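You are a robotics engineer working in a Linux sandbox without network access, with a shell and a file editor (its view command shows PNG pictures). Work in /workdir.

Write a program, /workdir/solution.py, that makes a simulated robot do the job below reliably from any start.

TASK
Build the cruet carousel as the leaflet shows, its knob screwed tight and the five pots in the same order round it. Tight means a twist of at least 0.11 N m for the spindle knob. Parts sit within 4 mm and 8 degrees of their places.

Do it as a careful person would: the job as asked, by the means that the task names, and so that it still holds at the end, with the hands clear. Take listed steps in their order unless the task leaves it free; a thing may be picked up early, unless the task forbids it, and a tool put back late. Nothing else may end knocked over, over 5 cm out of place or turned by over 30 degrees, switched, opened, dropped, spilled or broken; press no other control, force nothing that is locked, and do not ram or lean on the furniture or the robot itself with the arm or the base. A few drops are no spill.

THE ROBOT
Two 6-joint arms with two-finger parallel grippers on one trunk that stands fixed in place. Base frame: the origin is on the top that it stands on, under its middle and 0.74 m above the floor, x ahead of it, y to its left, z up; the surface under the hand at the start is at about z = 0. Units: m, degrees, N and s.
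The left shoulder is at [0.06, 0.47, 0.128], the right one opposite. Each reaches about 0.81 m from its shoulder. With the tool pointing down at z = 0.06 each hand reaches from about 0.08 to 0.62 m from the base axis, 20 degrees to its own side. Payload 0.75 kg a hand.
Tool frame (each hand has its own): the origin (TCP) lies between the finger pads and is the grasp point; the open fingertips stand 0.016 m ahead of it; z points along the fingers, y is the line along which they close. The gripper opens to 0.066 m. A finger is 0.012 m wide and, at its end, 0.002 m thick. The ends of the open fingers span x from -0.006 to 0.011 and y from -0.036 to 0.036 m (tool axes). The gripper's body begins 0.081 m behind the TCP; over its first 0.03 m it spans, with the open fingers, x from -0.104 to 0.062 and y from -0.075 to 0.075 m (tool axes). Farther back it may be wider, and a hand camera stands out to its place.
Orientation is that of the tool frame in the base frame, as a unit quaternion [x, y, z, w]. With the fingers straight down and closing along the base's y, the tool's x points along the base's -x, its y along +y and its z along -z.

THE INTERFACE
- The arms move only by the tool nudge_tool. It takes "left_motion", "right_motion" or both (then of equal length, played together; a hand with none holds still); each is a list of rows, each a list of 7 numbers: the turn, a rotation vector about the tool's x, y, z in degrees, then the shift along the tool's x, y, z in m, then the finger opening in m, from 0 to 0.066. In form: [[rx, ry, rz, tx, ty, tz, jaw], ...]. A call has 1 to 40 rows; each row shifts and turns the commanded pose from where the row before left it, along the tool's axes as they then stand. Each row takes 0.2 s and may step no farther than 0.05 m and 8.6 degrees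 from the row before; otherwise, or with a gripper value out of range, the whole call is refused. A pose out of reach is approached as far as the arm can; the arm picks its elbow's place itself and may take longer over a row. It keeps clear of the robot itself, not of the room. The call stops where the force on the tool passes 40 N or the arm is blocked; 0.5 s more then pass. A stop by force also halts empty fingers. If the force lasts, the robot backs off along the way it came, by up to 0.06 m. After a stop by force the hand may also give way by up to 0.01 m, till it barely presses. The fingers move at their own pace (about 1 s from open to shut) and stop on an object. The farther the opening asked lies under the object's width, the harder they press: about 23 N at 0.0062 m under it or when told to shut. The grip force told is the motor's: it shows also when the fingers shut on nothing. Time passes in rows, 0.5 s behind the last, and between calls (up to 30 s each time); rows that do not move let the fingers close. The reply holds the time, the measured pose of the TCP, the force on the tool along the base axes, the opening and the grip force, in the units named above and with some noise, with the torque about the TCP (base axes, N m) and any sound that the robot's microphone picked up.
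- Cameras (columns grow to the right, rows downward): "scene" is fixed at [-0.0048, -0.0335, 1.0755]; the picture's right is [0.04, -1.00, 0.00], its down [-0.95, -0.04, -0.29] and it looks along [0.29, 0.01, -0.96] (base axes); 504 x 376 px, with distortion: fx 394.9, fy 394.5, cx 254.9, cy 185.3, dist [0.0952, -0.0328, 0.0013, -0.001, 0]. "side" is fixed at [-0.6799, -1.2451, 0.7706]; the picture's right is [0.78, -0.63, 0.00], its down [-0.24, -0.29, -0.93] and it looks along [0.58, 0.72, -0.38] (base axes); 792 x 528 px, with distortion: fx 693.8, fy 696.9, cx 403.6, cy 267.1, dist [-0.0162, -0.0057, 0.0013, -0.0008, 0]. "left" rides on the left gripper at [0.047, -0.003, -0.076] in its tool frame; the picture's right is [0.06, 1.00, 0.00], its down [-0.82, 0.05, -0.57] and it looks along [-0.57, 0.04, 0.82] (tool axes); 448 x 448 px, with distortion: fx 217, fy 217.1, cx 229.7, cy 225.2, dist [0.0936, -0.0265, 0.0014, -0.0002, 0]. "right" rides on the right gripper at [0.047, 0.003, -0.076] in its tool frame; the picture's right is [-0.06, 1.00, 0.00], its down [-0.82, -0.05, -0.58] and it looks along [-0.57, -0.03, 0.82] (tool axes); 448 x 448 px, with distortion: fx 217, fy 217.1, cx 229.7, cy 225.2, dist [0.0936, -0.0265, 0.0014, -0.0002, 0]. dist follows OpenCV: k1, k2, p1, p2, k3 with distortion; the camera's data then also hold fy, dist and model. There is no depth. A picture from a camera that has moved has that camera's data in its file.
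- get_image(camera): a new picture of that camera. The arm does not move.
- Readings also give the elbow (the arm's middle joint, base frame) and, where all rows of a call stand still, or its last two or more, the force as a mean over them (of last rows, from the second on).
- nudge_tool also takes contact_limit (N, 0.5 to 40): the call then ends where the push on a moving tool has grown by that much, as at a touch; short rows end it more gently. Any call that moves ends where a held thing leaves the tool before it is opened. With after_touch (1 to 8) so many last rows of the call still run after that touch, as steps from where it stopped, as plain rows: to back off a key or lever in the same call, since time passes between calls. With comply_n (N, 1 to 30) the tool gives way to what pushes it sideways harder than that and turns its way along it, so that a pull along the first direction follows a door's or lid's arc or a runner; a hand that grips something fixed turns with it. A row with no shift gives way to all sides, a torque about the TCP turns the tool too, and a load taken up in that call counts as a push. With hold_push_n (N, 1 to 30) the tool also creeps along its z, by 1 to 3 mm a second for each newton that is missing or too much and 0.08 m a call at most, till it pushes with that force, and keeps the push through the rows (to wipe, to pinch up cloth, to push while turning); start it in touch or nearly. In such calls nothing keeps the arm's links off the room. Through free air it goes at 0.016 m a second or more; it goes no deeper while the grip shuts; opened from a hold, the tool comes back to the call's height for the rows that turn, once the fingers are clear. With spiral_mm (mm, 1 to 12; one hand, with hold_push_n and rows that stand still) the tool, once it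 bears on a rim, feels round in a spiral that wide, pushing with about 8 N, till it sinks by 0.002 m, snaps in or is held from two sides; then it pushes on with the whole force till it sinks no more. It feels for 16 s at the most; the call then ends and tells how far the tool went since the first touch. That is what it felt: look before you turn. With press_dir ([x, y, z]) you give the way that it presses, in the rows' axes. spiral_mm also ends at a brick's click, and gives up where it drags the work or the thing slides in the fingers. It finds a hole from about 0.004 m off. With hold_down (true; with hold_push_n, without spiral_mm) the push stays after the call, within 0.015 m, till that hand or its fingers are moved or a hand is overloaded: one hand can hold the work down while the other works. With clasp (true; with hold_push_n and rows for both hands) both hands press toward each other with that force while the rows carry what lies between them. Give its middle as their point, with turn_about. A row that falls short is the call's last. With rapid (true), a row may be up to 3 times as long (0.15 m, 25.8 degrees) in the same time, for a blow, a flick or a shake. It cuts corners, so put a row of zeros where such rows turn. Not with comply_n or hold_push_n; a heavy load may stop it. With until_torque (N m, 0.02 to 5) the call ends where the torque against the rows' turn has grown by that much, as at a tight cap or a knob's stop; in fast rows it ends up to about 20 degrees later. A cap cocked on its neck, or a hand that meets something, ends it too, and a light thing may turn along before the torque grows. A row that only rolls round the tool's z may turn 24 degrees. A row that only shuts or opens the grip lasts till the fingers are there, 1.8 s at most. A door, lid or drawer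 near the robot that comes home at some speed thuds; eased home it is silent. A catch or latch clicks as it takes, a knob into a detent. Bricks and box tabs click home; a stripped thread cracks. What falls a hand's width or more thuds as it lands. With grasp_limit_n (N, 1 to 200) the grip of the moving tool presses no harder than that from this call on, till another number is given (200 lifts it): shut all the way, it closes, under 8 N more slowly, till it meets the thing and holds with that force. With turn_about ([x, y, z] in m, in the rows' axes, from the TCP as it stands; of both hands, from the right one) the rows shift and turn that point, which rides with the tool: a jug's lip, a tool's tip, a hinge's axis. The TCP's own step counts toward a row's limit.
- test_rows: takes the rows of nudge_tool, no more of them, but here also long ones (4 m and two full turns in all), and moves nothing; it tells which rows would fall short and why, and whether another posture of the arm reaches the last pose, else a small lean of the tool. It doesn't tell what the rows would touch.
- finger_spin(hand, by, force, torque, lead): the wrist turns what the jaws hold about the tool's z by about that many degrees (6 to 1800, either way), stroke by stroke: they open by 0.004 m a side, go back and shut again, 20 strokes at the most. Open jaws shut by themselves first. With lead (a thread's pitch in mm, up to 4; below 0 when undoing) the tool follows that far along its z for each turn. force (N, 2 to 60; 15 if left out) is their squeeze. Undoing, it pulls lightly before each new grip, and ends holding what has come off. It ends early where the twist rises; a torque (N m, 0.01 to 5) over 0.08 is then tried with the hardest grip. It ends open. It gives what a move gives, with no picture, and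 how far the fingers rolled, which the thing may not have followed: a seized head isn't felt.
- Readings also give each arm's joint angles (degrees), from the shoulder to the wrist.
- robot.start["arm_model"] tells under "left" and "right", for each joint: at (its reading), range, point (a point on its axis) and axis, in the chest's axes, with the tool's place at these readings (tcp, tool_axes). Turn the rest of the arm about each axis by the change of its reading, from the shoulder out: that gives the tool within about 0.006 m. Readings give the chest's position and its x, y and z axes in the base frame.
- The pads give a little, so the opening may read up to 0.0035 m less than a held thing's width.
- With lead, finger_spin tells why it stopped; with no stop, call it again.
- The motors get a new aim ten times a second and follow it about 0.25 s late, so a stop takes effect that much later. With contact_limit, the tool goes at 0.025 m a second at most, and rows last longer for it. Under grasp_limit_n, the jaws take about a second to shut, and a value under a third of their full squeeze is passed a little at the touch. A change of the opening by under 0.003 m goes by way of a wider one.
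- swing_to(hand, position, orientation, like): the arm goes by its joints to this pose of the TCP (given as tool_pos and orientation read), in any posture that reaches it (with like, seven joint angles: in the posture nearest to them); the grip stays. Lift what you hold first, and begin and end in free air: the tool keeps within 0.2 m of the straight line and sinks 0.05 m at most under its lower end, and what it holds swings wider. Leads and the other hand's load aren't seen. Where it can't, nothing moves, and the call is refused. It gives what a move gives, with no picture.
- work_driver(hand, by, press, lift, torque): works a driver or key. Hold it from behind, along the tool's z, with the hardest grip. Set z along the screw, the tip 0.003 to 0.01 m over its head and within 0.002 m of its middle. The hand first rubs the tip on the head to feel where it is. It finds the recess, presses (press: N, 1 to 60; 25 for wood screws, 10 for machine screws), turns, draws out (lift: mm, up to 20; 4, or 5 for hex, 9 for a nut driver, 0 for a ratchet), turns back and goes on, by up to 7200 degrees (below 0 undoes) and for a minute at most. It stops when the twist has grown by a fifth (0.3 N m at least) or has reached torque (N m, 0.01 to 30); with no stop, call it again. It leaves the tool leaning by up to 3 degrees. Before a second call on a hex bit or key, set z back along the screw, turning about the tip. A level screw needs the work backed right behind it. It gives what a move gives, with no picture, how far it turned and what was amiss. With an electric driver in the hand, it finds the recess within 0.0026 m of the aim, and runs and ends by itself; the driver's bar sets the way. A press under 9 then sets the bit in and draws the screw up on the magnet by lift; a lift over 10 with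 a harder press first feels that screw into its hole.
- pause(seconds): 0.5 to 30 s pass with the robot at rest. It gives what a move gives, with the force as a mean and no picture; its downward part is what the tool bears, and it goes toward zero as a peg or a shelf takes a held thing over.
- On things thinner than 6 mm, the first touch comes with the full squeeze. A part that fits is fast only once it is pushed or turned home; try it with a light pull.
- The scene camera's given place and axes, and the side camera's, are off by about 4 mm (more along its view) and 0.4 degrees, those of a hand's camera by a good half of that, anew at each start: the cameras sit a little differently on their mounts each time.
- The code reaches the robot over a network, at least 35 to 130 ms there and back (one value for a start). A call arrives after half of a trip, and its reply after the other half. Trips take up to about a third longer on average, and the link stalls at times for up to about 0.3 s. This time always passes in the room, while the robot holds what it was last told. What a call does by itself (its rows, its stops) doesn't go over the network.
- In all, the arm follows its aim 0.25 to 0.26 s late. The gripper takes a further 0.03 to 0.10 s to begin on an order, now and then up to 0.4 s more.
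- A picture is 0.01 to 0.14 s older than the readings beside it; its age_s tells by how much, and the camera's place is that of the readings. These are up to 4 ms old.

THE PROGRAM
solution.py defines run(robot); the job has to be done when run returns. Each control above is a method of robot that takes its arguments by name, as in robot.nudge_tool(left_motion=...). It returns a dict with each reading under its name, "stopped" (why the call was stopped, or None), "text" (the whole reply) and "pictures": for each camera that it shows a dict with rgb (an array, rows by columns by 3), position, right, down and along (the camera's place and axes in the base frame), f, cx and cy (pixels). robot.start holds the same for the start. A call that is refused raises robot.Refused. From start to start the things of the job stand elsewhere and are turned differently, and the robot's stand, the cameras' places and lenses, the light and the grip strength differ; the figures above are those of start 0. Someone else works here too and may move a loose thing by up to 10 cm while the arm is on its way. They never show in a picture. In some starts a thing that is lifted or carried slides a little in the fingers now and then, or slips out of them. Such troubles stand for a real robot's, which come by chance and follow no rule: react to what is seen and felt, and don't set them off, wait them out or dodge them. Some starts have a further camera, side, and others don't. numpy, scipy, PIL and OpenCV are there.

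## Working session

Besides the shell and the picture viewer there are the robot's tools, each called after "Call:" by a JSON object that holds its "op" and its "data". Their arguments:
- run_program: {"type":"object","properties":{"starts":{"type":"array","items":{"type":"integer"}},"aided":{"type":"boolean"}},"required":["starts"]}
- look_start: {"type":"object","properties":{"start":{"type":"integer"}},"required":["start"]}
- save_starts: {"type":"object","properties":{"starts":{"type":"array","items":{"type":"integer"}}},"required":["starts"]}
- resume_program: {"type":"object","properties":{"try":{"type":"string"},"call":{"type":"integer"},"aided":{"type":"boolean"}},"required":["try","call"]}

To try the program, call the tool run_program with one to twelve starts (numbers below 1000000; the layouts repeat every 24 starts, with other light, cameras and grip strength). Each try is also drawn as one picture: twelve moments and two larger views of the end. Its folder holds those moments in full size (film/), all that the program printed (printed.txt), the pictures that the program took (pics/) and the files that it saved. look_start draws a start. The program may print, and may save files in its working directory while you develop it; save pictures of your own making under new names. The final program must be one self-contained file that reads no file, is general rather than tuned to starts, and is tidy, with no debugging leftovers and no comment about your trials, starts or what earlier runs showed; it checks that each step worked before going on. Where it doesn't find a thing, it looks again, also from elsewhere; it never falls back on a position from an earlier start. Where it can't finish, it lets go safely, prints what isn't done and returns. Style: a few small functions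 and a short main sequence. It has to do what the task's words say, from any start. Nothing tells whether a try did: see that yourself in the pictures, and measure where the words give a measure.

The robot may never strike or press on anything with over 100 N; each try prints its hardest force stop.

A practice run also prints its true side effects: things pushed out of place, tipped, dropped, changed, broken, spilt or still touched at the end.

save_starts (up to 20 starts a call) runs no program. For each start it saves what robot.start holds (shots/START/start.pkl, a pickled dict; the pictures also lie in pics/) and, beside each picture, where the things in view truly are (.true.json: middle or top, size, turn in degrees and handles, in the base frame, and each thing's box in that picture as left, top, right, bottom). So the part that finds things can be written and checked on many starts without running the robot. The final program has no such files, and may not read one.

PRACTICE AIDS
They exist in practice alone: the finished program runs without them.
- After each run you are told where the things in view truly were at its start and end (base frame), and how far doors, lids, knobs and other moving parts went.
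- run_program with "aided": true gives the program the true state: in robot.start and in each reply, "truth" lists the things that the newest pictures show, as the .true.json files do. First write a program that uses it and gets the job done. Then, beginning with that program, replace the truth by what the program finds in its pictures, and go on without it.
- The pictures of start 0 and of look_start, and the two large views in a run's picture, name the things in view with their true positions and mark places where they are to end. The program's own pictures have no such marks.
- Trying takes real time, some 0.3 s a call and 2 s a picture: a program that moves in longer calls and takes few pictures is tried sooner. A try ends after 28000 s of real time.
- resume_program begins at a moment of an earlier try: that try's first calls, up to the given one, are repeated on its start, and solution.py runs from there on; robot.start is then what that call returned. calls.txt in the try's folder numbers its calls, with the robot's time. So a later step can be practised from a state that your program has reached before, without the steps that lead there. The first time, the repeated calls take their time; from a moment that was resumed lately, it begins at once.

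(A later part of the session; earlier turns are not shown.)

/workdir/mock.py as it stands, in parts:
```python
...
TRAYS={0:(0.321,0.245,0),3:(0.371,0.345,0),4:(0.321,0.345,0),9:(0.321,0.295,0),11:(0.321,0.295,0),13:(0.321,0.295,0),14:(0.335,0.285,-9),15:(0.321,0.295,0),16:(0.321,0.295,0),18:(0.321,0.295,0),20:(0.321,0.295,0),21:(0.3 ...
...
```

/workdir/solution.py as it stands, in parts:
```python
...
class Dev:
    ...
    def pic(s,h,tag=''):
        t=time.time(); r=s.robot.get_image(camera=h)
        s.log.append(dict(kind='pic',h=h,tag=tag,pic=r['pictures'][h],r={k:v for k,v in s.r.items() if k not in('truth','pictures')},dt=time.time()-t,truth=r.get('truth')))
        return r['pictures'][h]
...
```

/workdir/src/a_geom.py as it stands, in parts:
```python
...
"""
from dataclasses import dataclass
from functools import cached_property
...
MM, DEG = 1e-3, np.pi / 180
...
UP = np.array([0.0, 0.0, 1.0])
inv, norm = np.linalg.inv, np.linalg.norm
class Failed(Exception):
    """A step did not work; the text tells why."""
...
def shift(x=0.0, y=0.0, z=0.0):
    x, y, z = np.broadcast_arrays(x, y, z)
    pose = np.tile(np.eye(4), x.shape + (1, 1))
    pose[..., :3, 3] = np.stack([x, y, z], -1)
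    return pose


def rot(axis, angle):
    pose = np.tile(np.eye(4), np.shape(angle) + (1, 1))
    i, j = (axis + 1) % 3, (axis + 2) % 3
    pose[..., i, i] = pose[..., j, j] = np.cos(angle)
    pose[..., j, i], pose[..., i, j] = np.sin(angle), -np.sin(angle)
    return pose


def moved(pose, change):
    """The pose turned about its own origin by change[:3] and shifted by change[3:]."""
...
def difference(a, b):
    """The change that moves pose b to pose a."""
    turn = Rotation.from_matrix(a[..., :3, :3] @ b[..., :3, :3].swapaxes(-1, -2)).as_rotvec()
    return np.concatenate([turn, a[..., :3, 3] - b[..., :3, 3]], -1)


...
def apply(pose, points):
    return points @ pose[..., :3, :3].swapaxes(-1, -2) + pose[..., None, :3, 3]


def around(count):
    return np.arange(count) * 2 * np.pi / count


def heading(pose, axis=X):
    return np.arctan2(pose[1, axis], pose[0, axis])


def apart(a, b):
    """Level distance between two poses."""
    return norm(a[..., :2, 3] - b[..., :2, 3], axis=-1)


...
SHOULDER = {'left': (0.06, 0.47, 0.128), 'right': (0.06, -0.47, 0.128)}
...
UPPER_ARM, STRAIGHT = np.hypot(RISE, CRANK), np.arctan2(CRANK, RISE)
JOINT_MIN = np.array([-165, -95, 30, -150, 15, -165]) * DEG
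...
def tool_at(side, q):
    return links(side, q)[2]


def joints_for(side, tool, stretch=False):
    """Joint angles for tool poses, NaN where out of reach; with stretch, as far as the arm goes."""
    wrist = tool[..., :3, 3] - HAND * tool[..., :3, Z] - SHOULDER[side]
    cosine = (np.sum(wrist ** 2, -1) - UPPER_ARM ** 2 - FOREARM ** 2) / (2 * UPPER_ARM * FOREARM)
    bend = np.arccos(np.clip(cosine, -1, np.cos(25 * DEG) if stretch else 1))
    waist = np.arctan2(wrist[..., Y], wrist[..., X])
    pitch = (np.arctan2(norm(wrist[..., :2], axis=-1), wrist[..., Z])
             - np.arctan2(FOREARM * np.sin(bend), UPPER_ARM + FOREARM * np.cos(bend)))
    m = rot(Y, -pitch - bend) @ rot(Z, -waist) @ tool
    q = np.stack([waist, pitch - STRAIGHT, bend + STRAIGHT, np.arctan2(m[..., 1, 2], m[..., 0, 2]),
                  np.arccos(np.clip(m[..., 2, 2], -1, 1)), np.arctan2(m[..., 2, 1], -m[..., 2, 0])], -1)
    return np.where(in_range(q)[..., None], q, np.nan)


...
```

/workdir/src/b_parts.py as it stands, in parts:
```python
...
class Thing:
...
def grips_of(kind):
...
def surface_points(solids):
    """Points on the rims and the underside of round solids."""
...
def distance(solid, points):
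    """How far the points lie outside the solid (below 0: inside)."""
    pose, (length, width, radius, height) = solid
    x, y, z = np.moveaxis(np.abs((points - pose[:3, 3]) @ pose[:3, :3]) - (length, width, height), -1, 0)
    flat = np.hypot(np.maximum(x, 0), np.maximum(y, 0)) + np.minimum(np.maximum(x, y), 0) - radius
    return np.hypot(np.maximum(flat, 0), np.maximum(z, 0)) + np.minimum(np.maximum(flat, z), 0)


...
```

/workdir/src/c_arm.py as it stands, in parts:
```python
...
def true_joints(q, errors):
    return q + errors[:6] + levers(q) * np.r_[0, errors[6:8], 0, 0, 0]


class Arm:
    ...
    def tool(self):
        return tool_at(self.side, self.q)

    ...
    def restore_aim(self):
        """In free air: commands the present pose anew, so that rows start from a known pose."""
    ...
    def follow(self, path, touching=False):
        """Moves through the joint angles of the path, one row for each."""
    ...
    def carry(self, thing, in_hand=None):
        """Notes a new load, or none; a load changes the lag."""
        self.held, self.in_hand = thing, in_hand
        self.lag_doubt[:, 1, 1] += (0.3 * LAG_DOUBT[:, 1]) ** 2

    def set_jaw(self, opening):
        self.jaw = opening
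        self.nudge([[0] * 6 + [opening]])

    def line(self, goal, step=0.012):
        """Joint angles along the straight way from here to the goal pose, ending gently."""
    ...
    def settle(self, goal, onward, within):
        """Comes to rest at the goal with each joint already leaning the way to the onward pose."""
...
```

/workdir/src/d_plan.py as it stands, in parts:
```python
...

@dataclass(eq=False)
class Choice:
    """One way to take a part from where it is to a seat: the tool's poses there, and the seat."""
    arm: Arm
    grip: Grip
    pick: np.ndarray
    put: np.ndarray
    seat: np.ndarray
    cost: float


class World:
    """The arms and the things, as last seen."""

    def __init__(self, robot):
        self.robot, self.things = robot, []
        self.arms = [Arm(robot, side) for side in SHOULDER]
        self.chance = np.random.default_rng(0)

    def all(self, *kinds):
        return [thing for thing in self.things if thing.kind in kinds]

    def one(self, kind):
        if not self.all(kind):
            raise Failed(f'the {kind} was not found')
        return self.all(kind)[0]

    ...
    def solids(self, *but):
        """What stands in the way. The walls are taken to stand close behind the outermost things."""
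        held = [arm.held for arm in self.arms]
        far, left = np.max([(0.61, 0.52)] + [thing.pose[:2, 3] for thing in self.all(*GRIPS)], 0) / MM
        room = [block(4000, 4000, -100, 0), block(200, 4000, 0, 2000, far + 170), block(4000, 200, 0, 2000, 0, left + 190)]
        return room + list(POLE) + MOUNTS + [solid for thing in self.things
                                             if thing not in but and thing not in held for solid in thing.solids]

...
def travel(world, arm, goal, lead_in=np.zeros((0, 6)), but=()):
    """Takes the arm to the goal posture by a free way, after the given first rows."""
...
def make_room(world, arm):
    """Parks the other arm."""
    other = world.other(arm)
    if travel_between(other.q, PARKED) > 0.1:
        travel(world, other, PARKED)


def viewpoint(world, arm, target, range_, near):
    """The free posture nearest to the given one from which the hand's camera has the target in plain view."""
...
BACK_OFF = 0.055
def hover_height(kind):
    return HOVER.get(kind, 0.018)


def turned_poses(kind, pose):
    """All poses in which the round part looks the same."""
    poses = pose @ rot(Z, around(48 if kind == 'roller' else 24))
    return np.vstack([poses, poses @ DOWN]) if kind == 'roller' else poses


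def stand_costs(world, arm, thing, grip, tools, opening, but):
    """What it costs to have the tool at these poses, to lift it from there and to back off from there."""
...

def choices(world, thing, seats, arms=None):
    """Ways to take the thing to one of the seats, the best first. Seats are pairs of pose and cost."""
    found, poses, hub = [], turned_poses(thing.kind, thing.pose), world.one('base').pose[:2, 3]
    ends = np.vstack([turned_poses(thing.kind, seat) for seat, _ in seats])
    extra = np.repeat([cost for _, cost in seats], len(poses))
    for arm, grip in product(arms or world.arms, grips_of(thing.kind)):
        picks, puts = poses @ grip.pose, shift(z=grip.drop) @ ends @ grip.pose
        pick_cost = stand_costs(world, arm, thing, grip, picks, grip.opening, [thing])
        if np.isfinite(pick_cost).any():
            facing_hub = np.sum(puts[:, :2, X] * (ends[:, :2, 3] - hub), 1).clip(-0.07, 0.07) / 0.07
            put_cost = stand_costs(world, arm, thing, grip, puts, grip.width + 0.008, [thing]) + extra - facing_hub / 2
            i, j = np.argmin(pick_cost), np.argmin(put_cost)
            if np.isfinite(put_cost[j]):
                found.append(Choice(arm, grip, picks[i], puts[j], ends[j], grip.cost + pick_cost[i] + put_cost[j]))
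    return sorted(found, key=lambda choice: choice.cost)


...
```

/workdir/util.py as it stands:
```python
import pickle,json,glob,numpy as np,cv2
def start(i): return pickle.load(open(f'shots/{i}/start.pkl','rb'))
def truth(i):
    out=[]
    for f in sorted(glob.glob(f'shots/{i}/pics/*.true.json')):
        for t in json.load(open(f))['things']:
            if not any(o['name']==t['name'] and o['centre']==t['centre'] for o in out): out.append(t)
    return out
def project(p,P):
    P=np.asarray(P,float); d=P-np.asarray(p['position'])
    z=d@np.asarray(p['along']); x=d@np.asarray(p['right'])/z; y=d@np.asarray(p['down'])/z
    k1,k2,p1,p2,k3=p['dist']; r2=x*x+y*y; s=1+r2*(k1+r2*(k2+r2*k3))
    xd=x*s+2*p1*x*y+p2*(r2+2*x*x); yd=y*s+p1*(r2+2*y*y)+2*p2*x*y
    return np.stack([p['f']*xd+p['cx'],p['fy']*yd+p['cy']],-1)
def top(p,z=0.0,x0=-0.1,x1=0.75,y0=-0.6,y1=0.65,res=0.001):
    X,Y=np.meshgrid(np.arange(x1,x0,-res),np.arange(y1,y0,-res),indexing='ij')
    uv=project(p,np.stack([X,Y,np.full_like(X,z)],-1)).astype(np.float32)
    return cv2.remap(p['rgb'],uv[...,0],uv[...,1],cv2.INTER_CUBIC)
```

```bash
cd /workdir && python3 - <<'EOF'
s=open('src/a_geom.py').read()
s=s.replace("np.cos(25 * DEG) if stretch else 1))","np.cos(JOINT_MIN[2] - STRAIGHT + 1e-3) if stretch else 1))")
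open('src/a_geom.py','w').write(s)
s=open('src/d_plan.py').read()
a=s.index('@dataclass(eq=False)\nclass Choice');b=s.index('class World')
s=s[:a]+'''@dataclass(eq=False)
class Seat:
    """A place for a part, in the frame of the thing that holds it (None: the table)."""
    holder: Thing
    local: np.ndarray
    cost: float = 0.0

    @property
    def pose(self):
        return self.holder.pose @ self.local if self.holder else self.local


@dataclass(eq=False)
class Choice:
    """One way to take a part to a seat; pick is the tool's pose at the part."""
    arm: Arm
    grip: Grip
    pick: np.ndarray
    seat: Seat
    cost: float


'''+s[b:]
a=s.index('def choices(')
s=s[:a]+'''def best_put(world, arm, thing, grip, seats, near=None):
    """The cheapest way to hold the gripped thing in one of the seats: cost, seat and the tool's pose."""
    ends = np.array([turned_poses(thing.kind, seat.pose) for seat in seats])
    tools = shift(z=grip.drop) @ ends.reshape(-1, 4, 4) @ grip.pose
    outward = (ends - world.one('base').pose)[..., :2, 3].reshape(-1, 2)
    facing_middle = np.sum(tools[:, :2, X] * outward, 1).clip(-0.07, 0.07) / 0.14
    holder = [world.one('base')] if thing.kind == 'platter' else []
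    cost = (stand_costs(world, arm, thing, grip, tools, grip.width + 0.008, [thing] + holder)
            + np.repeat([seat.cost for seat in seats], ends.shape[1]) - facing_middle)
    if near is not None:
        cost += np.minimum(norm(difference(tools, near)[:, :3], axis=1) / (5 * DEG), 4)
    best = np.argmin(cost)
    return cost[best], seats[best // ends.shape[1]], tools[best]


def choices(world, thing, seats, arms=None):
    """Ways to take the thing to one of the seats, the best first."""
    found, poses = [], turned_poses(thing.kind, thing.pose)
    for arm, grip in product(arms or world.arms, grips_of(thing.kind)):
        picks = poses @ grip.pose
        costs = stand_costs(world, arm, thing, grip, picks, grip.opening, [thing])
        if np.isfinite(costs).any():
            cost, seat, _ = best_put(world, arm, thing, grip, seats)
            if np.isfinite(cost):
                found.append(Choice(arm, grip, picks[np.argmin(costs)], seat, grip.cost + costs.min() + cost))
    return sorted(found, key=lambda choice: choice.cost)


def free_spots(world, thing, count=4):
    """Seats on the bare table, near its middle and well away from everything else."""
    hub = world.one('base').pose[:3, 3]
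    spots = np.array([(x, y, 0.012) for x in np.arange(0.07, 0.52, 0.02) for y in np.arange(-0.2, 0.46, 0.02)])
    room = np.min([distance(solid, spots) for solid in world.solids(thing)[1:]], 0)
    cost = 20 * np.abs(spots[:, Y]) + 8 * spots[:, X] + 100 * np.clip(0.075 - room, 0, None)
    cost[(room < 0.035) | (norm(spots - hub, axis=1) < 0.145)] = np.inf
    seats = []
    while len(seats) < count and np.isfinite(cost).any():
        spot = spots[np.argmin(cost)]
        seats.append(Seat(None, shift(*spot[:2]), cost.min() / 2))
        cost[norm(spots - spot, axis=1) < 0.06] = np.inf
    if thing.kind == 'roller':
        lying = shift(z=12 * MM) @ rot(Z, around(6) / 2) @ rot(Y, np.pi / 2)
        return [Seat(None, seat.local @ pose, seat.cost) for seat in seats for pose in lying]
    return seats


def by_relay(world, thing, seats):
    """The best first leg of a way that sets the thing down on the table and grips it anew; its cost is that of both."""
    start, found = thing.pose, []
    for spot in free_spots(world, thing, 2 if thing.kind == 'roller' else 4):
        for first in choices(world, thing, [spot])[:1]:
            thing.pose = spot.pose
            for second in choices(world, thing, seats)[:1]:
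                first.cost += second.cost
                found.append(first)
            thing.pose = start
    return sorted(found, key=lambda choice: choice.cost)


def fork_seats(base):
    seat = shift(FORK_RADIUS * MM, 0, AXLE_HEIGHT * MM) @ rot(Y, np.pi / 2)
    return [Seat(base, rot(Z, angle) @ seat) for angle in around(6)]


def ring_seats(platter):
    """The five rings, clockwise from above."""
    return [Seat(platter, rot(Z, -angle) @ shift(RING_RADIUS * MM, 0, 8 * MM)) for angle in around(5)]
'''
open('src/d_plan.py','w').write(s)
EOF
cat > src/e_see.py <<'EOF'


# ---------------------------------------------------------------- outlines in pictures (sizes in mm)

def lathe(*profile, count=40, x=0, y=0):
    """Corner points of a convex turned piece; the profile holds pairs of radius and height."""
    a = around(count)
    return np.vstack([np.stack([x + r * np.cos(a), y + r * np.sin(a), z + 0 * a], 1) for r, z in profile]) * MM


def prism(x0, x1, *section):
    return np.array([(x, y, z) for x in (x0, x1) for y, z in section]) * MM


def fork(x, foot, block_top, top):
    """A post with two prongs, as three convex pieces."""
    return [prism(x - 2.7, x + 2.7, (-7.3, foot), (7.3, foot), (7.3, block_top), (-7.3, block_top))] + [
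        prism(x - 2.7, x + 2.7, (3.9 * s, block_top), (7.3 * s, block_top), (7.3 * s, top), (5.6 * s, top),
              (3.9 * s, top - 4.5)) for s in (-1, 1)]


@dataclass(eq=False)
class Layer:
    """Convex pieces whose joint outline shows as a fall (sign 1) or a rise (sign -1) of a cue toward the outside."""
    pieces: list
    cue: str
    sign: int = 1
    step: float = 2.5


RING_PLACES = RING_RADIUS * np.c_[np.cos(around(5)), np.sin(around(5))]
FORKS = Layer([apply(rot(Z, a), piece) for a in around(6) for x in (64.3, 84.4) for piece in fork(x, 17.6, 29.2, 39.15)],
              'brass', step=2)
DISC = Layer([lathe((100, 0), (100, 15.3), (97.7, 17.6), count=120)], 'green', step=4)
SPINDLE = Layer([lathe((5.85, 17.6), (5.85, 92), count=16), lathe((2.8, 92), (2.8, 102), count=16)], 'any', step=3)
PLATE = Layer([lathe((110, 0), (110, 8), count=120)], 'wood', step=4)
RINGS = Layer([lathe((27.7, 8), (27.7, 9), x=x, y=y) for x, y in RING_PLACES], 'light', step=3)
RING_HOLES = Layer([lathe((25.2, 9), x=x, y=y) for x, y in RING_PLACES], 'light', -1, step=3)
FINGER_HULL = np.array([(x, y, z) for z, thick, xs in [(17, 3, (1, 11)), (0, 10, (-7, 13)), (-20, 18, (-18, 16)),
                                                       (-45, 24, (-29, 27))] for x in xs for y in (-1, thick)]) * MM


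def camera_pose(picture):
    pose = shift(*picture['position'])
    pose[:3, :3] = Rotation.from_matrix(np.c_[picture['right'], picture['down'], picture['along']]).as_matrix()
    return pose


class View:
    """A picture with the camera's pose and a mask of the pixels that nothing known hides."""

    def __init__(self, picture, pose):
        self.picture, self.pose = picture, pose
        self.rgb = cv2.GaussianBlur(picture['rgb'].astype(np.float32), (0, 0), 0.6)
        self.free = np.ones(self.rgb.shape[:2], np.uint8)

    def rays(self, points):
        local = (points - self.pose[:3, 3]) @ self.pose[:3, :3]
        return np.clip(local[..., :2] / np.maximum(local[..., 2:], 0.005), -3, 3)

    def pixels(self, points):
        x, y = np.moveaxis(self.rays(points), -1, 0)
        p = self.picture
        k1, k2, p1, p2, k3 = p.get('dist', np.zeros(5))
        r2 = np.minimum(x * x + y * y, 2.2)
        scale = 1 + r2 * (k1 + r2 * (k2 + r2 * k3))
        return np.stack([p['f'] * (x * scale + 2 * p1 * x * y + p2 * (r2 + 2 * x * x)) + p['cx'],
                         p.get('fy', p['f']) * (y * scale + p1 * (r2 + 2 * y * y) + 2 * p2 * x * y) + p['cy']], -1)

    def hide(self, points, margin=2):
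        """Masks the pixels of a convex body."""
        hull = cv2.convexHull(np.round(self.pixels(points)).astype(np.int32))
        cv2.fillConvexPoly(self.free, hull, 0)
        cv2.polylines(self.free, [hull], True, 0, 2 * margin + 1)

    def shows(self, pixels):
        return sample(self.free, pixels, order=0, mode='constant') > 0

    @cached_property
    def cues(self):
        r, g, b = np.moveaxis(self.rgb, -1, 0)
        total = r + g + b + 30
        return {'any': np.log(self.rgb + 20), 'brass': 3 * (r - b) / total, 'green': 8 * (g - r) / total,
                'light': np.log(g + 20), 'wood': 5 * (r - 2 * g + b) / total}


def sample(image, pixels, order=1, mode='nearest'):
    return map_coordinates(image, [pixels[..., 1], pixels[..., 0]], order=order, mode=mode)


def outline(view, layer, pose):
    """Points of the layer's outline in the thing's frame, their pixels and the outward normals there."""
    points, tangents, owners, hulls = [], [], [], []
    for k, piece in enumerate(layer.pieces):
        flat = (view.rays(apply(pose, piece)) * view.picture['f']).astype(np.float32)
        ring = cv2.convexHull(flat, returnPoints=False).ravel()
        hulls.append(flat[ring])
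        sides = np.roll(piece[ring], -1, 0) - piece[ring]
        run = np.r_[0, np.cumsum(norm(np.roll(flat[ring], -1, 0) - flat[ring], axis=1))]
        at = np.interp(np.arange(layer.step / 2, run[-1], layer.step), run, np.arange(len(run)))
        i = np.minimum(at.astype(int), len(ring) - 1)
        points.append(piece[ring][i] + sides[i] * (at - i)[:, None])
        tangents.append(sides[i])
        owners.append(np.full(len(i), k))
    points, tangents, owners = map(np.concatenate, (points, tangents, owners))
    pixels = view.pixels(apply(pose, points))
    along = view.pixels(apply(pose, points + 1e-3 * tangents)) - pixels
    normals = along[:, ::-1] * (1, -1) / (norm(along, axis=1, keepdims=True) + 1e-12)
    keep = view.shows(pixels - 2 * normals) & view.shows(pixels + 2 * normals)
    outside = view.rays(apply(pose, points)) * view.picture['f'] + 1.5 * normals
    for k, hull in enumerate(hulls):
        near = np.flatnonzero(np.all((outside > hull.min(0)) & (outside < hull.max(0)), 1) & (owners != k))
        sides, offsets = np.roll(hull, -1, 0) - hull, outside[near, None] - hull
        keep[near[np.all(sides[:, 0] * offsets[..., 1] >= sides[:, 1] * offsets[..., 0], 1)]] = False
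    return points[keep], pixels[keep], normals[keep]


def edges(view, layer, pose, reach):
    """For each outline point the strongest edge within reach pixels along its normal."""
    points, pixels, normals = outline(view, layer, pose)
    span = np.arange(-reach - 1.5, reach + 1.51, 0.5)
    probes = pixels[:, None] + span[:, None] * normals[:, None]
    cue = view.cues[layer.cue if reach > 2 or layer.cue == 'light' else 'any']
    slopes = np.array([gaussian_filter1d(sample(plane, probes), 1.5, axis=1, order=1)
                       for plane in np.moveaxis(np.atleast_3d(cue), -1, 0)])
    strength = (norm(slopes, axis=0) if cue.ndim == 3 else -layer.sign * slopes[0]) * view.shows(probes)
    i = np.argmax((strength * np.exp(-0.35 * (span / reach) ** 2))[:, 3:-3], 1) + 3
    a, b, c = (strength[np.arange(len(i)), i + d] for d in (-1, 0, 1))
    offsets = span[i] + 0.5 * np.clip(0.5 * (a - c) / np.minimum(a - 2 * b + c, -1e-9), -1, 1)
    return points, pixels + normals * offsets[:, None], normals, np.clip((b - 0.01) / 0.06, 0, 1)


@dataclass
class Fit:
    pose: np.ndarray
    support: float          # the share of the visible outline that lies on an edge
    count: int              # how many outline points were visible
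    information: np.ndarray


def fit(view, layers, prior, doubt, reaches, start=None, axes=np.eye(3)):
    """Moves the layers' outline onto the picture's edges; doubt is that of the prior's turn and shift along the axes."""
    frame = np.kron(np.eye(2), axes)
    stiffness = frame @ np.diag(np.asarray(doubt) ** -2.0) @ frame.T
    pose, trials = prior if start is None else start, np.vstack([np.zeros(6), 1e-5 * np.eye(6)])
    for reach in reaches:
        points, found, normals, weights = map(np.concatenate, zip(*(edges(view, layer, pose, reach) for layer in layers)))
        for _ in range(4):
            misses = np.sum((view.pixels(apply(moved(pose, trials), points)) - found) * normals, -1)
            slope, miss = (misses[1:] - misses[0]) / 1e-5, misses[0]
            scale = max(0.6, reach / 4)
            weighted = slope * weights / (1 + (miss / scale) ** 2) / (2 * scale) ** 2
            information = weighted @ slope.T
            pose = moved(pose, -np.linalg.solve(information + stiffness,
                                                weighted @ miss + stiffness @ difference(pose, prior)))
    support = np.sum((np.abs(miss) < 1) & (weights > 0.15)) / max(len(miss), 1)
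    return Fit(pose, support, len(miss), information)


def best_of(view, poses, cue, inside, outside):
    """Of the poses, the one at which the cue is highest on the inside points and lowest on the outside points."""
    means = []
    for points in (inside, outside):
        pixels = view.pixels(apply(poses, points))
        shown = view.shows(pixels)
        means.append((np.sum(sample(cue, pixels) * shown, 1), shown.sum(1)))
    (high, n), (low, m) = means
    score = (high / np.maximum(n, 1) - low / np.maximum(m, 1)) * np.sqrt(np.minimum(n / len(inside), m / len(outside)))
    return poses[np.argmax(score)], score.max()


def grid_about(pose, half, step):
    span = np.arange(-half, half + step / 2, step)
    return shift(*np.reshape(np.meshgrid(span, span), (2, -1))) @ pose


def fit_base(view, guess, tilt=0.5 * DEG, height=2 * MM, half=0.012):
    """The base near the guess; its turn is the one nearest to the guess's."""
    doubt = [tilt, tilt, 1, 0.05, 0.05, height]
    pose, _ = best_of(view, grid_about(guess, half, 0.004), view.cues['green'], lathe((92, 17.6)), lathe((108, 4)))
    pose = fit(view, [DISC], guess, doubt, (12, 8, 5), pose).pose
    posts = np.vstack([lathe((r, z), count=6) for r in (64.3, 84.4) for z in (24, 30)])
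    pose, _ = best_of(view, pose @ rot(Z, np.arange(-30, 30, 1.5) * DEG), view.cues['brass'], posts, apply(rot(Z, 0.4), posts))
    pose = fit(view, [DISC, FORKS], guess, doubt, (8, 6, 4, 3), pose).pose
    return fit(view, [DISC, FORKS, SPINDLE], guess, doubt, (3, 2, 2), pose)


def fit_platter(view, guess, tilt=0.5 * DEG, height=2 * MM, half=0.012):
    """The platter near the guess; its turn is the one nearest to the guess's."""
    doubt = [tilt, tilt, 1, 0.05, 0.05, height]
    pose, _ = best_of(view, grid_about(guess, half, 0.004), view.cues['wood'], lathe((106, 8)), lathe((116, 0)))
    pose = fit(view, [PLATE], guess, doubt, (10, 6), pose).pose
    on, off = (np.vstack([lathe((r, 9), count=24, x=x, y=y) for x, y in RING_PLACES]) for r in (26.5, 20))
    blurred = cv2.GaussianBlur(view.cues['light'], (0, 0), 2)
    pose, _ = best_of(view, pose @ rot(Z, np.arange(-36, 36, 1.0) * DEG), blurred, on, off)
    return fit(view, [PLATE, RINGS, RING_HOLES], guess, doubt, (8, 6, 4, 3, 2, 2), pose)


# ---------------------------------------------------------------- the hands' cameras

def camera_of(side, read, camera, errors):
    """Where a hand's camera truly is, given the readings and the place that they tell for it."""
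    mounted = inv(tool_at(side, read)) @ camera
    return tool_at(side, true_joints(read, errors)) @ moved(mounted, errors[8:])


def look(arm):
    picture = arm.robot.get_image(camera=arm.side)['pictures'][arm.side]
    view = View(picture, camera_of(arm.side, arm.read, camera_pose(picture), arm.errors))
    for side in (1, -1):
        view.hide(apply(arm.tool, (FINGER_HULL + (0, arm.width / 2, 0)) * (1, side, 1)))
    return view


def calibrate(arm, base):
    """Finds the errors of the arm's readings that best explain its sightings of the level base."""
    def misses(x):
        pose = shift(*x[-3:-1]) @ base.pose @ rot(Z, x[-1])
        seen = [weight @ difference(camera_of(arm.side, read, camera, x[:-3]) @ relative, pose)
                for read, camera, relative, weight in arm.sightings]
        return np.concatenate(seen + [x / np.r_[ERROR_DOUBT, BASE_DOUBT, BASE_DOUBT, 1]])

    solution = least_squares(misses, np.r_[arm.errors, 0, 0, 0], x_scale=0.01)
    arm.errors = solution.x[:-3]
    return shift(*solution.x[-3:-1]) @ base.pose @ rot(Z, solution.x[-1]), np.abs(solution.fun[:-len(solution.x)]).max()


BASE_DOUBT = 4 * MM
EOF
cat > src/g_job.py <<'EOF'


# ---------------------------------------------------------------- looking

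def level(pose, height):
    return shift(*pose[:2, 3], height) @ rot(Z, heading(pose))


def sight_base(world, arm, near, range_):
    """Looks at the base from near the given posture and keeps the sighting for the arm's calibration."""
    base = world.one('base')
    travel(world, arm, viewpoint(world, arm, base.pose[:3, 3] + 0.02 * UP, range_, near))
    view = look(arm)
    rough = len(arm.sightings) < 2
    found = fit_base(view, base.pose, (4 if rough else 2) * DEG, (10 if rough else 5) * MM, 0.06 if rough else 0.02)
    note('sight', arm.side, found.support, found.count, difference(found.pose, base.pose))
    if found.support < 0.5:
        return
    spread = inv(found.information + np.eye(6)) + np.diag([0.15 * DEG] * 3 + [0.5 * MM] * 3) ** 2
    arm.sightings.append((arm.read, camera_pose(view.picture), inv(view.pose) @ found.pose, np.linalg.cholesky(inv(spread)).T))
    base.pose = base.pose @ rot(Z, heading(inv(base.pose) @ found.pose))
    pose, worst = calibrate(arm, base)
    note('cal', worst, arm.errors[:11] / DEG, arm.errors[11:] / MM)
    return pose


def learn_errors(world, arm):
    """Views of the base from several sides tell what the arm's readings are off by."""
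    make_room(world, arm)
    x, y, _ = world.one('base').pose[:3, 3] - SHOULDER[arm.side]
    way = 1 if arm.side == 'left' else -1
    for wrist, roll, range_ in ((60, 0, 0.28), (85, 100, 0.22), (45, 20, 0.2), (85, -100, 0.22)):
        pose = sight_base(world, arm, np.array([np.arctan2(y, x) / DEG, 25, 55, 0, wrist, way * roll]) * DEG, range_)
    return pose


def look_at(world, arm, thing, near):
    make_room(world, arm)
    arm.jaw = WIDE
    middle = thing.solids[0][0][:3, 3]
    travel(world, arm, viewpoint(world, arm, middle, 0.26 if thing.kind in ('platter', 'base') else 0.19, near))
    view = look(arm)
    observe(world, arm, view, thing)
    return view


# ---------------------------------------------------------------- handling

NEAR = 0.025


def pick(world, thing, choice):
    arm, grip = choice.arm, choice.grip
    arm.jaw = grip.opening
    travel(world, arm, joints_for(arm.side, choice.pick @ shift(z=-BACK_OFF), stretch=True))
    near = tool_at(arm.side, joints_for(arm.side, choice.pick @ shift(z=-NEAR), stretch=True))
    arm.follow(arm.line(near))
    if norm(difference(near, arm.tool)[3:5]) > 2 * MM:
        arm.settle(near, choice.pick, 1.5 * MM)
    arm.follow(arm.line(choice.pick), touching=bool(grip.drop))
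    note('pick error', difference(arm.tool, choice.pick))
    arm.set_jaw(0)
    note('width', arm.width)
    if not -4 * MM < arm.width - grip.width < 2.5 * MM:
        let_go(arm, grip.opening)
        raise Failed(f'the grip on the {thing.kind} did not take')
    in_hand = inv(arm.tool) @ choice.pick @ inv(grip.pose)
    arm.carry(thing, shift(y=-in_hand[Y, 3]) @ in_hand)


def let_go(arm, opening):
    """Opens the fingers and draws the hand back along them."""
    if arm.held:
        arm.held.pose = arm.tool @ arm.in_hand
    arm.set_jaw(opening)
    arm.carry(None)
    arm.follow(arm.line(arm.tool @ shift(z=-BACK_OFF), 0.02))


def bring_over(world, arm, grip, seat):
    """Lifts the held part, brings it over the seat and looks at both. Gives the tool's pose for the seat."""
    thing, goal = arm.held, None
    rise = shift(z=hover_height(thing.kind) + 0.012)
    lift = arm.line(shift(z=0.03) @ arm.tool)
    for _ in range(4):
        planned = goal
        cost, _, goal = best_put(world, arm, thing, replace(grip, pose=inv(arm.in_hand)), [seat], planned)
        if not np.isfinite(cost):
            raise Failed(f'the {thing.kind} does not go to its place as it is held')
        if planned is not None and np.all(np.abs(difference(goal, planned)) < [0.2] * 3 + [0.012] * 3):
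            return goal
        travel(world, arm, joints_for(arm.side, rise @ goal, stretch=True), lift)
        lift = lift[:0]
        check_hold(world, arm, look(arm), seat.holder)
    raise Failed(f'the {thing.kind} or its place keeps moving')


def set_down(arm, goal):
    arm.follow(arm.line(shift(z=-1 * MM) @ goal, 0.008), touching=True)
    note('put error', difference(arm.tool, goal))


def transfer(world, thing, choice, lower=set_down):
    arm, grip = choice.arm, choice.grip
    pick(world, thing, choice)
    goal = bring_over(world, arm, grip, choice.seat)
    arm.settle(shift(z=hover_height(thing.kind)) @ goal, goal, 0.5 * MM)
    note('hover error', difference(arm.tool, shift(z=hover_height(thing.kind)) @ goal))
    lower(arm, goal)
    let_go(arm, min(grip.width + 0.012, WIDE))


def plan(world, thing, seats):
    found = choices(world, thing, seats)
    if not found or found[0].cost - found[0].seat.cost > 12:
        found = sorted(found + by_relay(world, thing, seats), key=lambda choice: choice.cost)
    if not found:
        raise Failed(f'no grip on the {thing.kind} is free')
    return found[0]


def install(world, thing, seats, lower=set_down):
    """Takes the thing to one of the seats and gives that seat."""
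    arm = min(world.arms, key=lambda arm: apart(thing.pose, shift(*SHOULDER[arm.side])))
    for _ in range(6):
        rough = choices(world, thing, seats)
        if rough:
            arm = rough[0].arm
        look_at(world, arm, thing, joints_for(arm.side, rough[0].pick) if rough else arm.q)
        choice = plan(world, thing, seats)
        if choice.arm is not arm:
            arm = choice.arm
            look_at(world, arm, thing, joints_for(arm.side, choice.pick))
            choice = plan(world, thing, seats)
        note('choice', thing.kind, choice.arm.side, choice.cost, choice.grip.drop, np.arccos(-choice.pick[Z, Z]) / DEG, choice.seat in seats)
        transfer(world, thing, choice, lower if choice.seat in seats else set_down)
        if choice.seat in seats:
            look_at(world, choice.arm, thing, choice.arm.q)
            note('seated', thing.kind, difference(thing.pose, choice.seat.pose)[3:] / MM, thing.pose[:3, Z] @ choice.seat.pose[:3, Z])
            thing.fitted = True
            return choice.seat


def fit_rollers(world):
    seats = fork_seats(world.one('base'))
    for roller in sorted(world.all('roller'), key=lambda roller: roller.pose[Y, 3]):
        reach = np.array([apart(seat.pose, shift(*SHOULDER['left'])) for seat in seats])
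        for seat, cost in zip(seats, 40 * (reach.max() - reach)):
            seat.cost = cost
        seats.remove(install(world, roller, seats))
EOF
sed -i 's/from dataclasses import dataclass$/from dataclasses import dataclass, replace/' src/a_geom.py
cat > src/x_log.py <<'EOF'


# ---- development only
import pickle, time, traceback
np.set_printoptions(precision=2, suppress=True, linewidth=200)
LOG = []
def note(*a):
    def f(x):
        if isinstance(x, np.ndarray) and x.shape == (6,): return str(x[:3] / DEG) + str(x[3:] / MM)
        return '%.4g' % x if isinstance(x, float) else str(x)
    print('#%d' % Spy.calls, *map(f, a), flush=True)
class Spy:
    calls = 0
    def __init__(s, robot): s.robot, s.start, s.Refused, s.truth, s.world = robot, robot.start, robot.Refused, robot.start.get('truth'), None
    def __getattr__(s, name):
        def call(**kw):
            r = getattr(s.robot, name)(**kw); Spy.calls += 1
            if 'truth' in r: s.truth = r['truth']
            e = dict(n=Spy.calls, name=name, kw=kw, r=r)
            if s.world:
                e['arms'] = {a.side: dict(read=a.read, aim=a.aim, way=a.way, known=a.aim_known, errors=a.errors.copy(), width=a.width, held=a.held and a.held.kind, in_hand=a.in_hand) for a in s.world.arms}
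                e['things'] = [(t.kind, t.pose.copy(), t.fitted) for t in s.world.things]
            LOG.append(e)
            if r.get('stopped'): note('STOPPED', name, r['stopped'])
            return r
        return call
def save_log(): pickle.dump(LOG, open('log.pkl', 'wb'))
NAMES={'cruet stand base':'base','roller':'roller','cruet platter':'platter','soy cruet':'soy','vinegar cruet':'vinegar','salt shaker':'salt','pepper shaker':'pepper','chilli pot':'chilli','chilli pot lid':'lid','spindle knob':'knob','cruet carousel leaflet':'leaflet','roller tray':'roller tray','platter tray':'platter tray'}
def true_pose(t):
    k=NAMES[t['name']]; c=t['centre']; yaw=np.radians(t['yaw']); h=t['size'][2]
    if k=='roller': return shift(*c)@rot(2,yaw)@rot(1,np.pi/2)
    if k=='leaflet': return shift(c[0],c[1],0)@rot(2,yaw+np.pi/2)@shift(-0.0965,0,0)
    if 'tray' in k or k=='platter': yaw+=np.pi/2
    if t['tilt']>60: return shift(*c)@rot(2,yaw)@rot(0,np.pi/2)@shift(z=-h/2)
    T=shift(*c)@rot(2,yaw)@shift(z=-h/2)
    if k in('soy','vinegar'): T=T@shift(x=-0.001)
    return T
EOF
cat > src/y_aided.py <<'EOF'
BASE_DOUBT = 0.5 * MM
def things_of(truth): return [Thing(NAMES[t['name']], true_pose(t)) for t in (truth['things'] if isinstance(truth, dict) else truth) if t['name'] in NAMES]
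def true_near(world, kind, pose):
    c = [t for t in things_of(world.robot.truth) if t.kind == kind]
    return min(c, key=lambda t: apart(t.pose, pose)).pose if c else None
def observe(world, arm, view, thing):
    if thing.kind in ('platter', 'base'):
        f = (fit_platter if thing.kind == 'platter' else fit_base)(view, thing.pose, 1 * DEG, 3 * MM); note('fit', thing.kind, f.support, f.count, difference(f.pose, thing.pose)); thing.pose = f.pose
    else:
        p = true_near(world, thing.kind, thing.pose)
        if p is not None: thing.pose = p
def check_hold(world, arm, view, holder):
    kind = arm.held.kind; pose = arm.tool @ arm.in_hand
    if kind == 'platter':
        f = fit_platter(view, pose, 3 * DEG, 3 * MM, 0.004); note('held platter', f.support, f.count, difference(f.pose, pose)); arm.in_hand = inv(arm.tool) @ f.pose
        return
    for s in arm.held.solids: view.hide(apply(arm.tool @ arm.in_hand, surface_points(SOLIDS[kind])), 5)
    off = np.zeros(3)
    if holder and holder.kind in ('base', 'platter'):
        f = (fit_platter if holder.kind == 'platter' else fit_base)(view, holder.pose, 1 * DEG, 3 * MM); note('fit', holder.kind, f.support, f.count, difference(f.pose, holder.pose))
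        if f.support > 0.5:
            holder.pose = f.pose; t = true_near(world, holder.kind, holder.pose)
            if t is not None: off = (f.pose - t)[:3, 3]
    t = true_near(world, kind, pose)
    if t is not None:
        d = t[:3, 3] + off - pose[:3, 3]; note('held', kind, 'off', off / MM, 'slip in tool', arm.tool[:3, :3].T @ d / MM, 'axis', heading(pose, Z) / DEG, heading(t, Z) / DEG)
        if kind == 'roller': arm.in_hand = inv(arm.tool) @ shift(*d) @ pose
def start_aided(robot):
    robot = Spy(robot); world = robot.world = World(robot)
    for arm in world.arms:
        up = joints_for(arm.side, shift(z=0.06) @ arm.tool, True); arm.restore_aim(); travel(world, arm, PARKED)
    robot.get_image(camera='scene')
    world.things = things_of(robot.truth)
    if not world.all('roller tray'):
        x, y, a = TRAYS[tuple(np.round(world.one('base').pose[:2, 3], 3))]; world.things.append(Thing('roller tray', shift(x, y) @ rot(2, a * DEG)))
    note(sorted(t.kind for t in world.things))
    return world
EOF
python3 - <<'EOF'
import mock,numpy as np
from util import truth
T={tuple([t['centre'][:2] for t in truth(i) if 'base' in t['name']][0]):v for i,v in mock.TRAYS.items()}
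open('src/y_aided.py','a').write('TRAYS = %r\n'%T)
EOF
cat > m1.py <<'EOF'
def run(robot):
    try:
        world = start_aided(robot)
        for arm in world.arms[::-1]: learn_errors(world, arm)
        fit_rollers(world)
        install(world, world.one('platter'), [Seat(world.one('base'), shift(z=PLATTER_HEIGHT * MM))], stop)
    except Exception: traceback.print_exc()
    save_log()
def stop(arm, goal):
    note('state', arm.errors.tolist(), goal.tolist(), arm.in_hand.tolist()); raise Failed('stop')
EOF
cat src/[a-w]_*.py src/x_log.py src/y_aided.py m1.py > solution.py; python3 -c "import solution"
```

```text
(no output)
```

Call:
{"op": "run_program", "data": {"starts": [0], "aided": true}}

```text
start 0: the program ran to its end; ended at 236 s after 138 calls; force stops 0; side effects: cruets platter is still touched; picture: runs/007_start0/film.png
truly, at the start (base frame, m): cruet stand base middle [0.29, -0.037, 0.051], turned -93.0 degrees; roller middle [0.093, 0.25, 0.012], turned -102.0 degrees; roller middle [0.448, 0.191, 0.017], turned 45.0 degrees; roller middle [0.44, 0.326, 0.017], turned -90.0 degrees; roller middle [0.391, 0.155, 0.017], turned -55.0 degrees; roller middle [0.544, 0.195, 0.012], turned 6.0 degrees; roller middle [0.45, 0.011, 0.012], turned 167.0 degrees; cruet platter middle [0.361, -0.325, 0.028], turned -90.0 degrees; soy cruet middle [0.556, 0.274, 0.043], turned 97.0 degrees; vinegar cruet middle [0.36, 0.269, 0.048], turned 161.0 degrees; salt shaker middle [0.06, 0.155, 0.032], turned -53.0 degrees; pepper shaker middle [0.386, 0.448, 0.032], turned -172.0 degrees; chilli pot middle [0.062, 0.33, 0.023], turned -141.0 degrees; chilli pot lid middle [0.086, -0.194, 0.014], turned 171.0 degrees; spindle knob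 middle [0.084, -0.061, 0.014], turned -60.0 degrees; platter tray middle [0.321, -0.325, 0.006], turned -90.0 degrees
truly, at the end (base frame, m): cruet stand base middle [0.29, -0.036, 0.051], turned -94.0 degrees; roller middle [0.217, -0.011, 0.03], turned -39.0 degrees; roller middle [0.356, -0.004, 0.032], turned -154.0 degrees; roller middle [0.295, 0.037, 0.032], turned -94.0 degrees; roller middle [0.224, -0.068, 0.032], turned 26.0 degrees; roller middle [0.285, -0.11, 0.032], turned -94.0 degrees; roller middle [0.344, -0.09, 0.03], turned 158.0 degrees; cruet platter middle [0.288, -0.037, 0.129], turned -66.0 degrees; soy cruet middle [0.556, 0.274, 0.043], turned 97.0 degrees; vinegar cruet middle [0.36, 0.269, 0.048], turned 160.0 degrees; salt shaker middle [0.06, 0.155, 0.032], turned -53.0 degrees; pepper shaker middle [0.386, 0.448, 0.032], turned -172.0 degrees; chilli pot middle [0.062, 0.33, 0.023], turned -141.0 degrees; chilli pot lid middle [0.086, -0.194, 0.014], turned 171.0 degrees; spindle knob middle [0.084, -0.061, 0.014], turned -60.0 degrees; roller tray middle [0.321, 0.245, 0.013], turned -90.0 degrees
er [-6.37 -7.36 -3.34] -0.9821
#111 choice roller left 3.096 0 0 True
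#114 pick error [-0.08 -0.12 -0.18][ 1.14 -0.77  0.63]
#115 width 0.0226
#117 fit base 0.7156 334 [-0.33 -0.33 -6.99][-0.87  2.52 -1.17]
#117 held roller off [-2.15 -0.03 -0.14] slip in tool [ 0.43 -1.06  2.09] axis -87.95 -87
#121 hover error [ 0.25  0.26 -0.02][-0.47  1.11 -4.67]
#122 put error [-0.47 -0.32 -0.14][-0.11 -1.07  6.63]
#126 seated roller [ 0.47 -1.02  0.43] -0.9998
#129 fit platter 0.8565 620 [0.25 1.11 0.92][ 1.58  1.01 -2.53]
#129 choice platter right 0.2523 0 1.138 True
#132 pick error [-0.05  0.19  0.18][-0.78 -1.05 -0.26]
#133 width 0.0314
#135 held platter 0.4953 527 [ -1.28   0.26 -29.64][-0.21  0.24  3.2 ]
#138 hover error [-0.45  0.11  0.05][ 0.16  0.28 -3.23]
#138 state [0.02668106448993238, -0.013734192407935357, 0.012657144909080296, -0.03648058184956358, -0.0318733504509566, -0.02834079594316506, 0.014986175661889046, -0.0016407341005918255, 0.003296126429857013, 0.0007698946613953269, -0.0002777998433064891, 0.0008095063787117041, -0.00038746722966994827, 0.0001460227279191069] [[-0.5802998021024971, -0.8143117761025164, 0.012184866867096474, 0.2886863497910383], [-0.8142201010490162, 0.5804216001350986, 0.01250572446287118, -0.03525592279265952], [-0.017255918623242602, -0.0026640941008436187, -0.9998475563180068, 0.07297513769059408], [0.0, 0.0, 0.0, 1.0]] [[-0.8687449020240818, -0.4949591800351007, -0.01725413881211808, 0.0016252589539073603], [-0.494988287771559, 0.8688950037976461, -0.00284030710784741, 0.0003039617354715918], [0.016397871085828505, 0.00607309430745789, -0.999847101985791, 0.029387342603732644], [0.0, 0.0, 0.0, 1.0]]
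Traceback (most recent call last):
  File "solution.py", line 1145, in run
    install(world, world.one('platter'), [Seat(world.one('base'), shift(z=PLATTER_HEIGHT * MM))], stop)
    ~~~~~~~^^^^^^^^^^^^^^^^^^^^^^^^^^^^^^^^^^^^^^^^^^^^^^^^^^^^^^^^^^^^^^^^^^^^^^^^^^^^^^^^^^^^^^^^^^^^
  File "solution.py", line 1050, in install
    transfer(world, thing, choice, lower if choice.seat in seats else set_down)
    ~~~~~~~~^^^^^^^^^^^^^^^^^^^^^^^^^^^^^^^^^^^^^^^^^^^^^^^^^^^^^^^^^^^^^^^^^^^
  File "solution.py", line 1023, in transfer
    lower(arm, goal)
    ~~~~~^^^^^^^^^^^
  File "solution.py", line 1149, in stop
    note('state', arm.errors.tolist(), goal.tolist(), arm.in_hand.tolist()); raise Failed('stop')
                                                                             ^^^^^^^^^^^^^^^^^^^^
<run_path>.Failed: stop
```

```bash
cd /workdir && head -n 78 runs/007_start0/printed.txt | cut -c1-220
```

```text
#5 ['base', 'chilli', 'knob', 'lid', 'pepper', 'platter', 'platter tray', 'roller', 'roller', 'roller', 'roller', 'roller', 'roller', 'roller tray', 'salt', 'soy', 'vinegar']
#7 sight right 0.8645 487 [-0.15  3.11 -2.35][-7.71 -5.31 -2.  ]
#7 cal 0.2355 [ 1.68 -0.5   0.59 -2.49 -1.57 -0.6  -0.03  0.03  0.04 -0.03 -0.01] [0.32 0.15 0.21]
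#9 sight right 0.8413 567 [-0.51 -0.2   2.19][-0.16 -2.53  1.21]
#9 cal 0.749 [ 1.53 -0.68  0.71 -2.06 -1.81 -1.63  0.52 -0.06  0.23  0.04 -0.02] [ 0.77 -0.25  0.09]
#11 sight right 0.8949 590 [ 0.11 -0.04  0.85][-0.12  0.62  0.5 ]
#11 cal 0.8132 [ 1.51 -0.75  0.63 -2.05 -1.71 -1.62  0.89 -0.16  0.24  0.06 -0.02] [ 0.84 -0.31  0.36]
#13 sight right 0.8522 575 [-0.08  0.15  0.01][-0.31  0.07  0.03]
#13 cal 0.8554 [ 1.53 -0.79  0.73 -2.09 -1.83 -1.62  0.86 -0.09  0.19  0.04 -0.02] [ 0.81 -0.39  0.15]
#16 sight left 0.8535 553 [-1.18  3.14 -1.49][-11.09  -5.83   3.4 ]
#16 cal 0.3072 [-1.14 -0.5   1.42  3.21 -1.07  0.5  -0.03  0.07 -0.05 -0.04  0.01] [ 0.71 -0.12  0.29]
#18 sight left 0.8105 591 [-0.23 -0.16 -1.05][-1.45  3.16  0.1 ]
#18 cal 0.6734 [-1.21  0.2   0.21  3.16 -0.41  0.87  0.03  0.03 -0.02 -0.11 -0.01] [2.3  0.96 0.38]
#20 sight left 0.8595 598 [-0.24 -0.14 -0.41][ 0.36  0.62 -0.23]
#20 cal 1.07 [-1.25  0.43 -0.26  3.24 -0.03  0.03 -0.03 -0.02 -0.05 -0.03 -0.02] [1.89 0.81 0.8 ]
#22 sight left 0.8405 583 [-0.05 -0.1   0.77][ 0.48  0.36 -0.1 ]
#22 cal 1.091 [-1.29  0.49 -0.34  3.26  0.01 -0.28 -0.04 -0.02 -0.08 -0.02 -0.02] [2.06 0.77 0.7 ]
#24 choice roller left 7.518 0 20 True
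#27 pick error [-0.05 -0.56 -0.49][ 0.45 -0.37  0.66]
#28 width 0.0226
#30 fit base 0.5678 317 [ 0.6   0.33 -2.47][ 0.23  1.64 -0.37]
#30 held roller off [ 0.23  1.64 -0.37] slip in tool [-1.48 -2.99  0.63] axis 145.7 146
#34 hover error [0.33 0.2  0.06][-1.62  1.2  -3.07]
#35 put error [-0.54 -0.24  0.26][-1.14 -1.89 13.91]
#39 seated roller [-3.86 -9.67 -0.53] -0.9617
#41 choice roller left 5.749 0 0 True
#44 pick error [-0.25 -0.07  0.04][-0.18  0.12  0.28]
#45 width 0.0226
#47 fit base 0.7373 316 [-0.72 -0.41  2.66][-0.3  -2.56 -0.04]
#47 held roller off [-1.07 -0.92 -0.41] slip in tool [-0.79 -1.4   1.34] axis 23.2 25
#51 hover error [0.23 0.2  0.14][-0.87  0.19 -6.87]
#52 put error [-0.59 -0.36 -0.3 ][ 0.93 -2.15  9.58]
#56 seated roller [ 2.07 -0.83  0.74] -0.9998
#58 choice roller left 6.011 0 0 True
#61 pick error [-0.31  0.11  0.21][ 0.55 -0.27  0.9 ]
#62 width 0.0228
#64 fit base 0.5705 305 [ 0.3   0.05 -1.26][-1.26  2.87 -0.05]
#64 held roller off [-2.33  1.95 -0.46] slip in tool [-0.52 -1.93  1.14] axis -154.2 -153
#68 hover error [-0.08 -0.2  -0.14][ 0.09 -0.88  0.98]
#69 put error [-0.61 -0.16 -0.05][ 0.3  -1.77  9.99]
#73 seated roller [-0.3   0.31  0.62] -0.999
#75 choice roller left 7.454 0 20 True
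#80 pick error [-0.25 -0.14  0.31][0.25 0.05 4.96]
#81 width 0.0227
#84 fit base 0.7082 281 [ 0.28 -0.21  1.26][ 2.17 -2.01  0.19]
#84 held roller off [-0.16 -0.06 -0.27] slip in tool [-0.89 -2.37  1.51] axis 84.31 -95
#87 hover error [0.01 0.16 0.07][-0.26 -0.14 -0.34]
#88 put error [ 0.09 -0.15 -0.06][ 1.44 -0.01  4.43]
#92 seated roller [1.79 0.45 1.17] 0.9997
#94 choice roller left 2.962 0 0 True
#97 pick error [-0.46 -0.11 -0.55][-0.69 -1.16  1.4 ]
#98 width 0.0226
#100 fit base 0.5827 278 [-0.13  0.56  6.09][-2.12 -1.49  1.3 ]
#100 held roller off [-2.28 -1.55  1.03] slip in tool [-1.24 -1.45 -1.86] axis -34.1 -34
#104 hover error [-0.1  -0.14  0.15][-0.3  -1.09 -0.15]
#105 put error [-1.01  0.03  0.24][-1.62 -3.73  8.17]
#109 seated roller [-6.37 -7.36 -3.34] -0.9821
#111 choice roller left 3.096 0 0 True
#114 pick error [-0.08 -0.12 -0.18][ 1.14 -0.77  0.63]
#115 width 0.0226
#117 fit base 0.7156 334 [-0.33 -0.33 -6.99][-0.87  2.52 -1.17]
#117 held roller off [-2.15 -0.03 -0.14] slip in tool [ 0.43 -1.06  2.09] axis -87.95 -87
#121 hover error [ 0.25  0.26 -0.02][-0.47  1.11 -4.67]
#122 put error [-0.47 -0.32 -0.14][-0.11 -1.07  6.63]
#126 seated roller [ 0.47 -1.02  0.43] -0.9998
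#129 fit platter 0.8565 620 [0.25 1.11 0.92][ 1.58  1.01 -2.53]
#129 choice platter right 0.2523 0 1.138 True
#132 pick error [-0.05  0.19  0.18][-0.78 -1.05 -0.26]
#133 width 0.0314
#135 held platter 0.4953 527 [ -1.28   0.26 -29.64][-0.21  0.24  3.2 ]
#138 hover error [-0.45  0.11  0.05][ 0.16  0.28 -3.23]
#138 state [0.02668106448993238, -0.013734192407935357, 0.012657144909080296, -0.03648058184956358, -0.0318733504509566, -0.02834079594316506, 0.014986175661889046, -0.0016407341005918255, 0.003296126429857013, 0.0007698
Traceback (most recent call last):
  File "solution.py", line 1145, in run
    install(world, world.one('platter'), [Seat(world.one('base'), shift(z=PLATTER_HEIGHT * MM))], stop)
    ~~~~~~~^^^^^^^^^^^^^^^^^^^^^^^^^^^^^^^^^^^^^^^^^^^^^^^^^^^^^^^^^^^^^^^^^^^^^^^^^^^^^^^^^^^^^^^^^^^^
  File "solution.py", line 1050, in install
    transfer(world, thing, choice, lower if choice.seat in seats else set_down)
```

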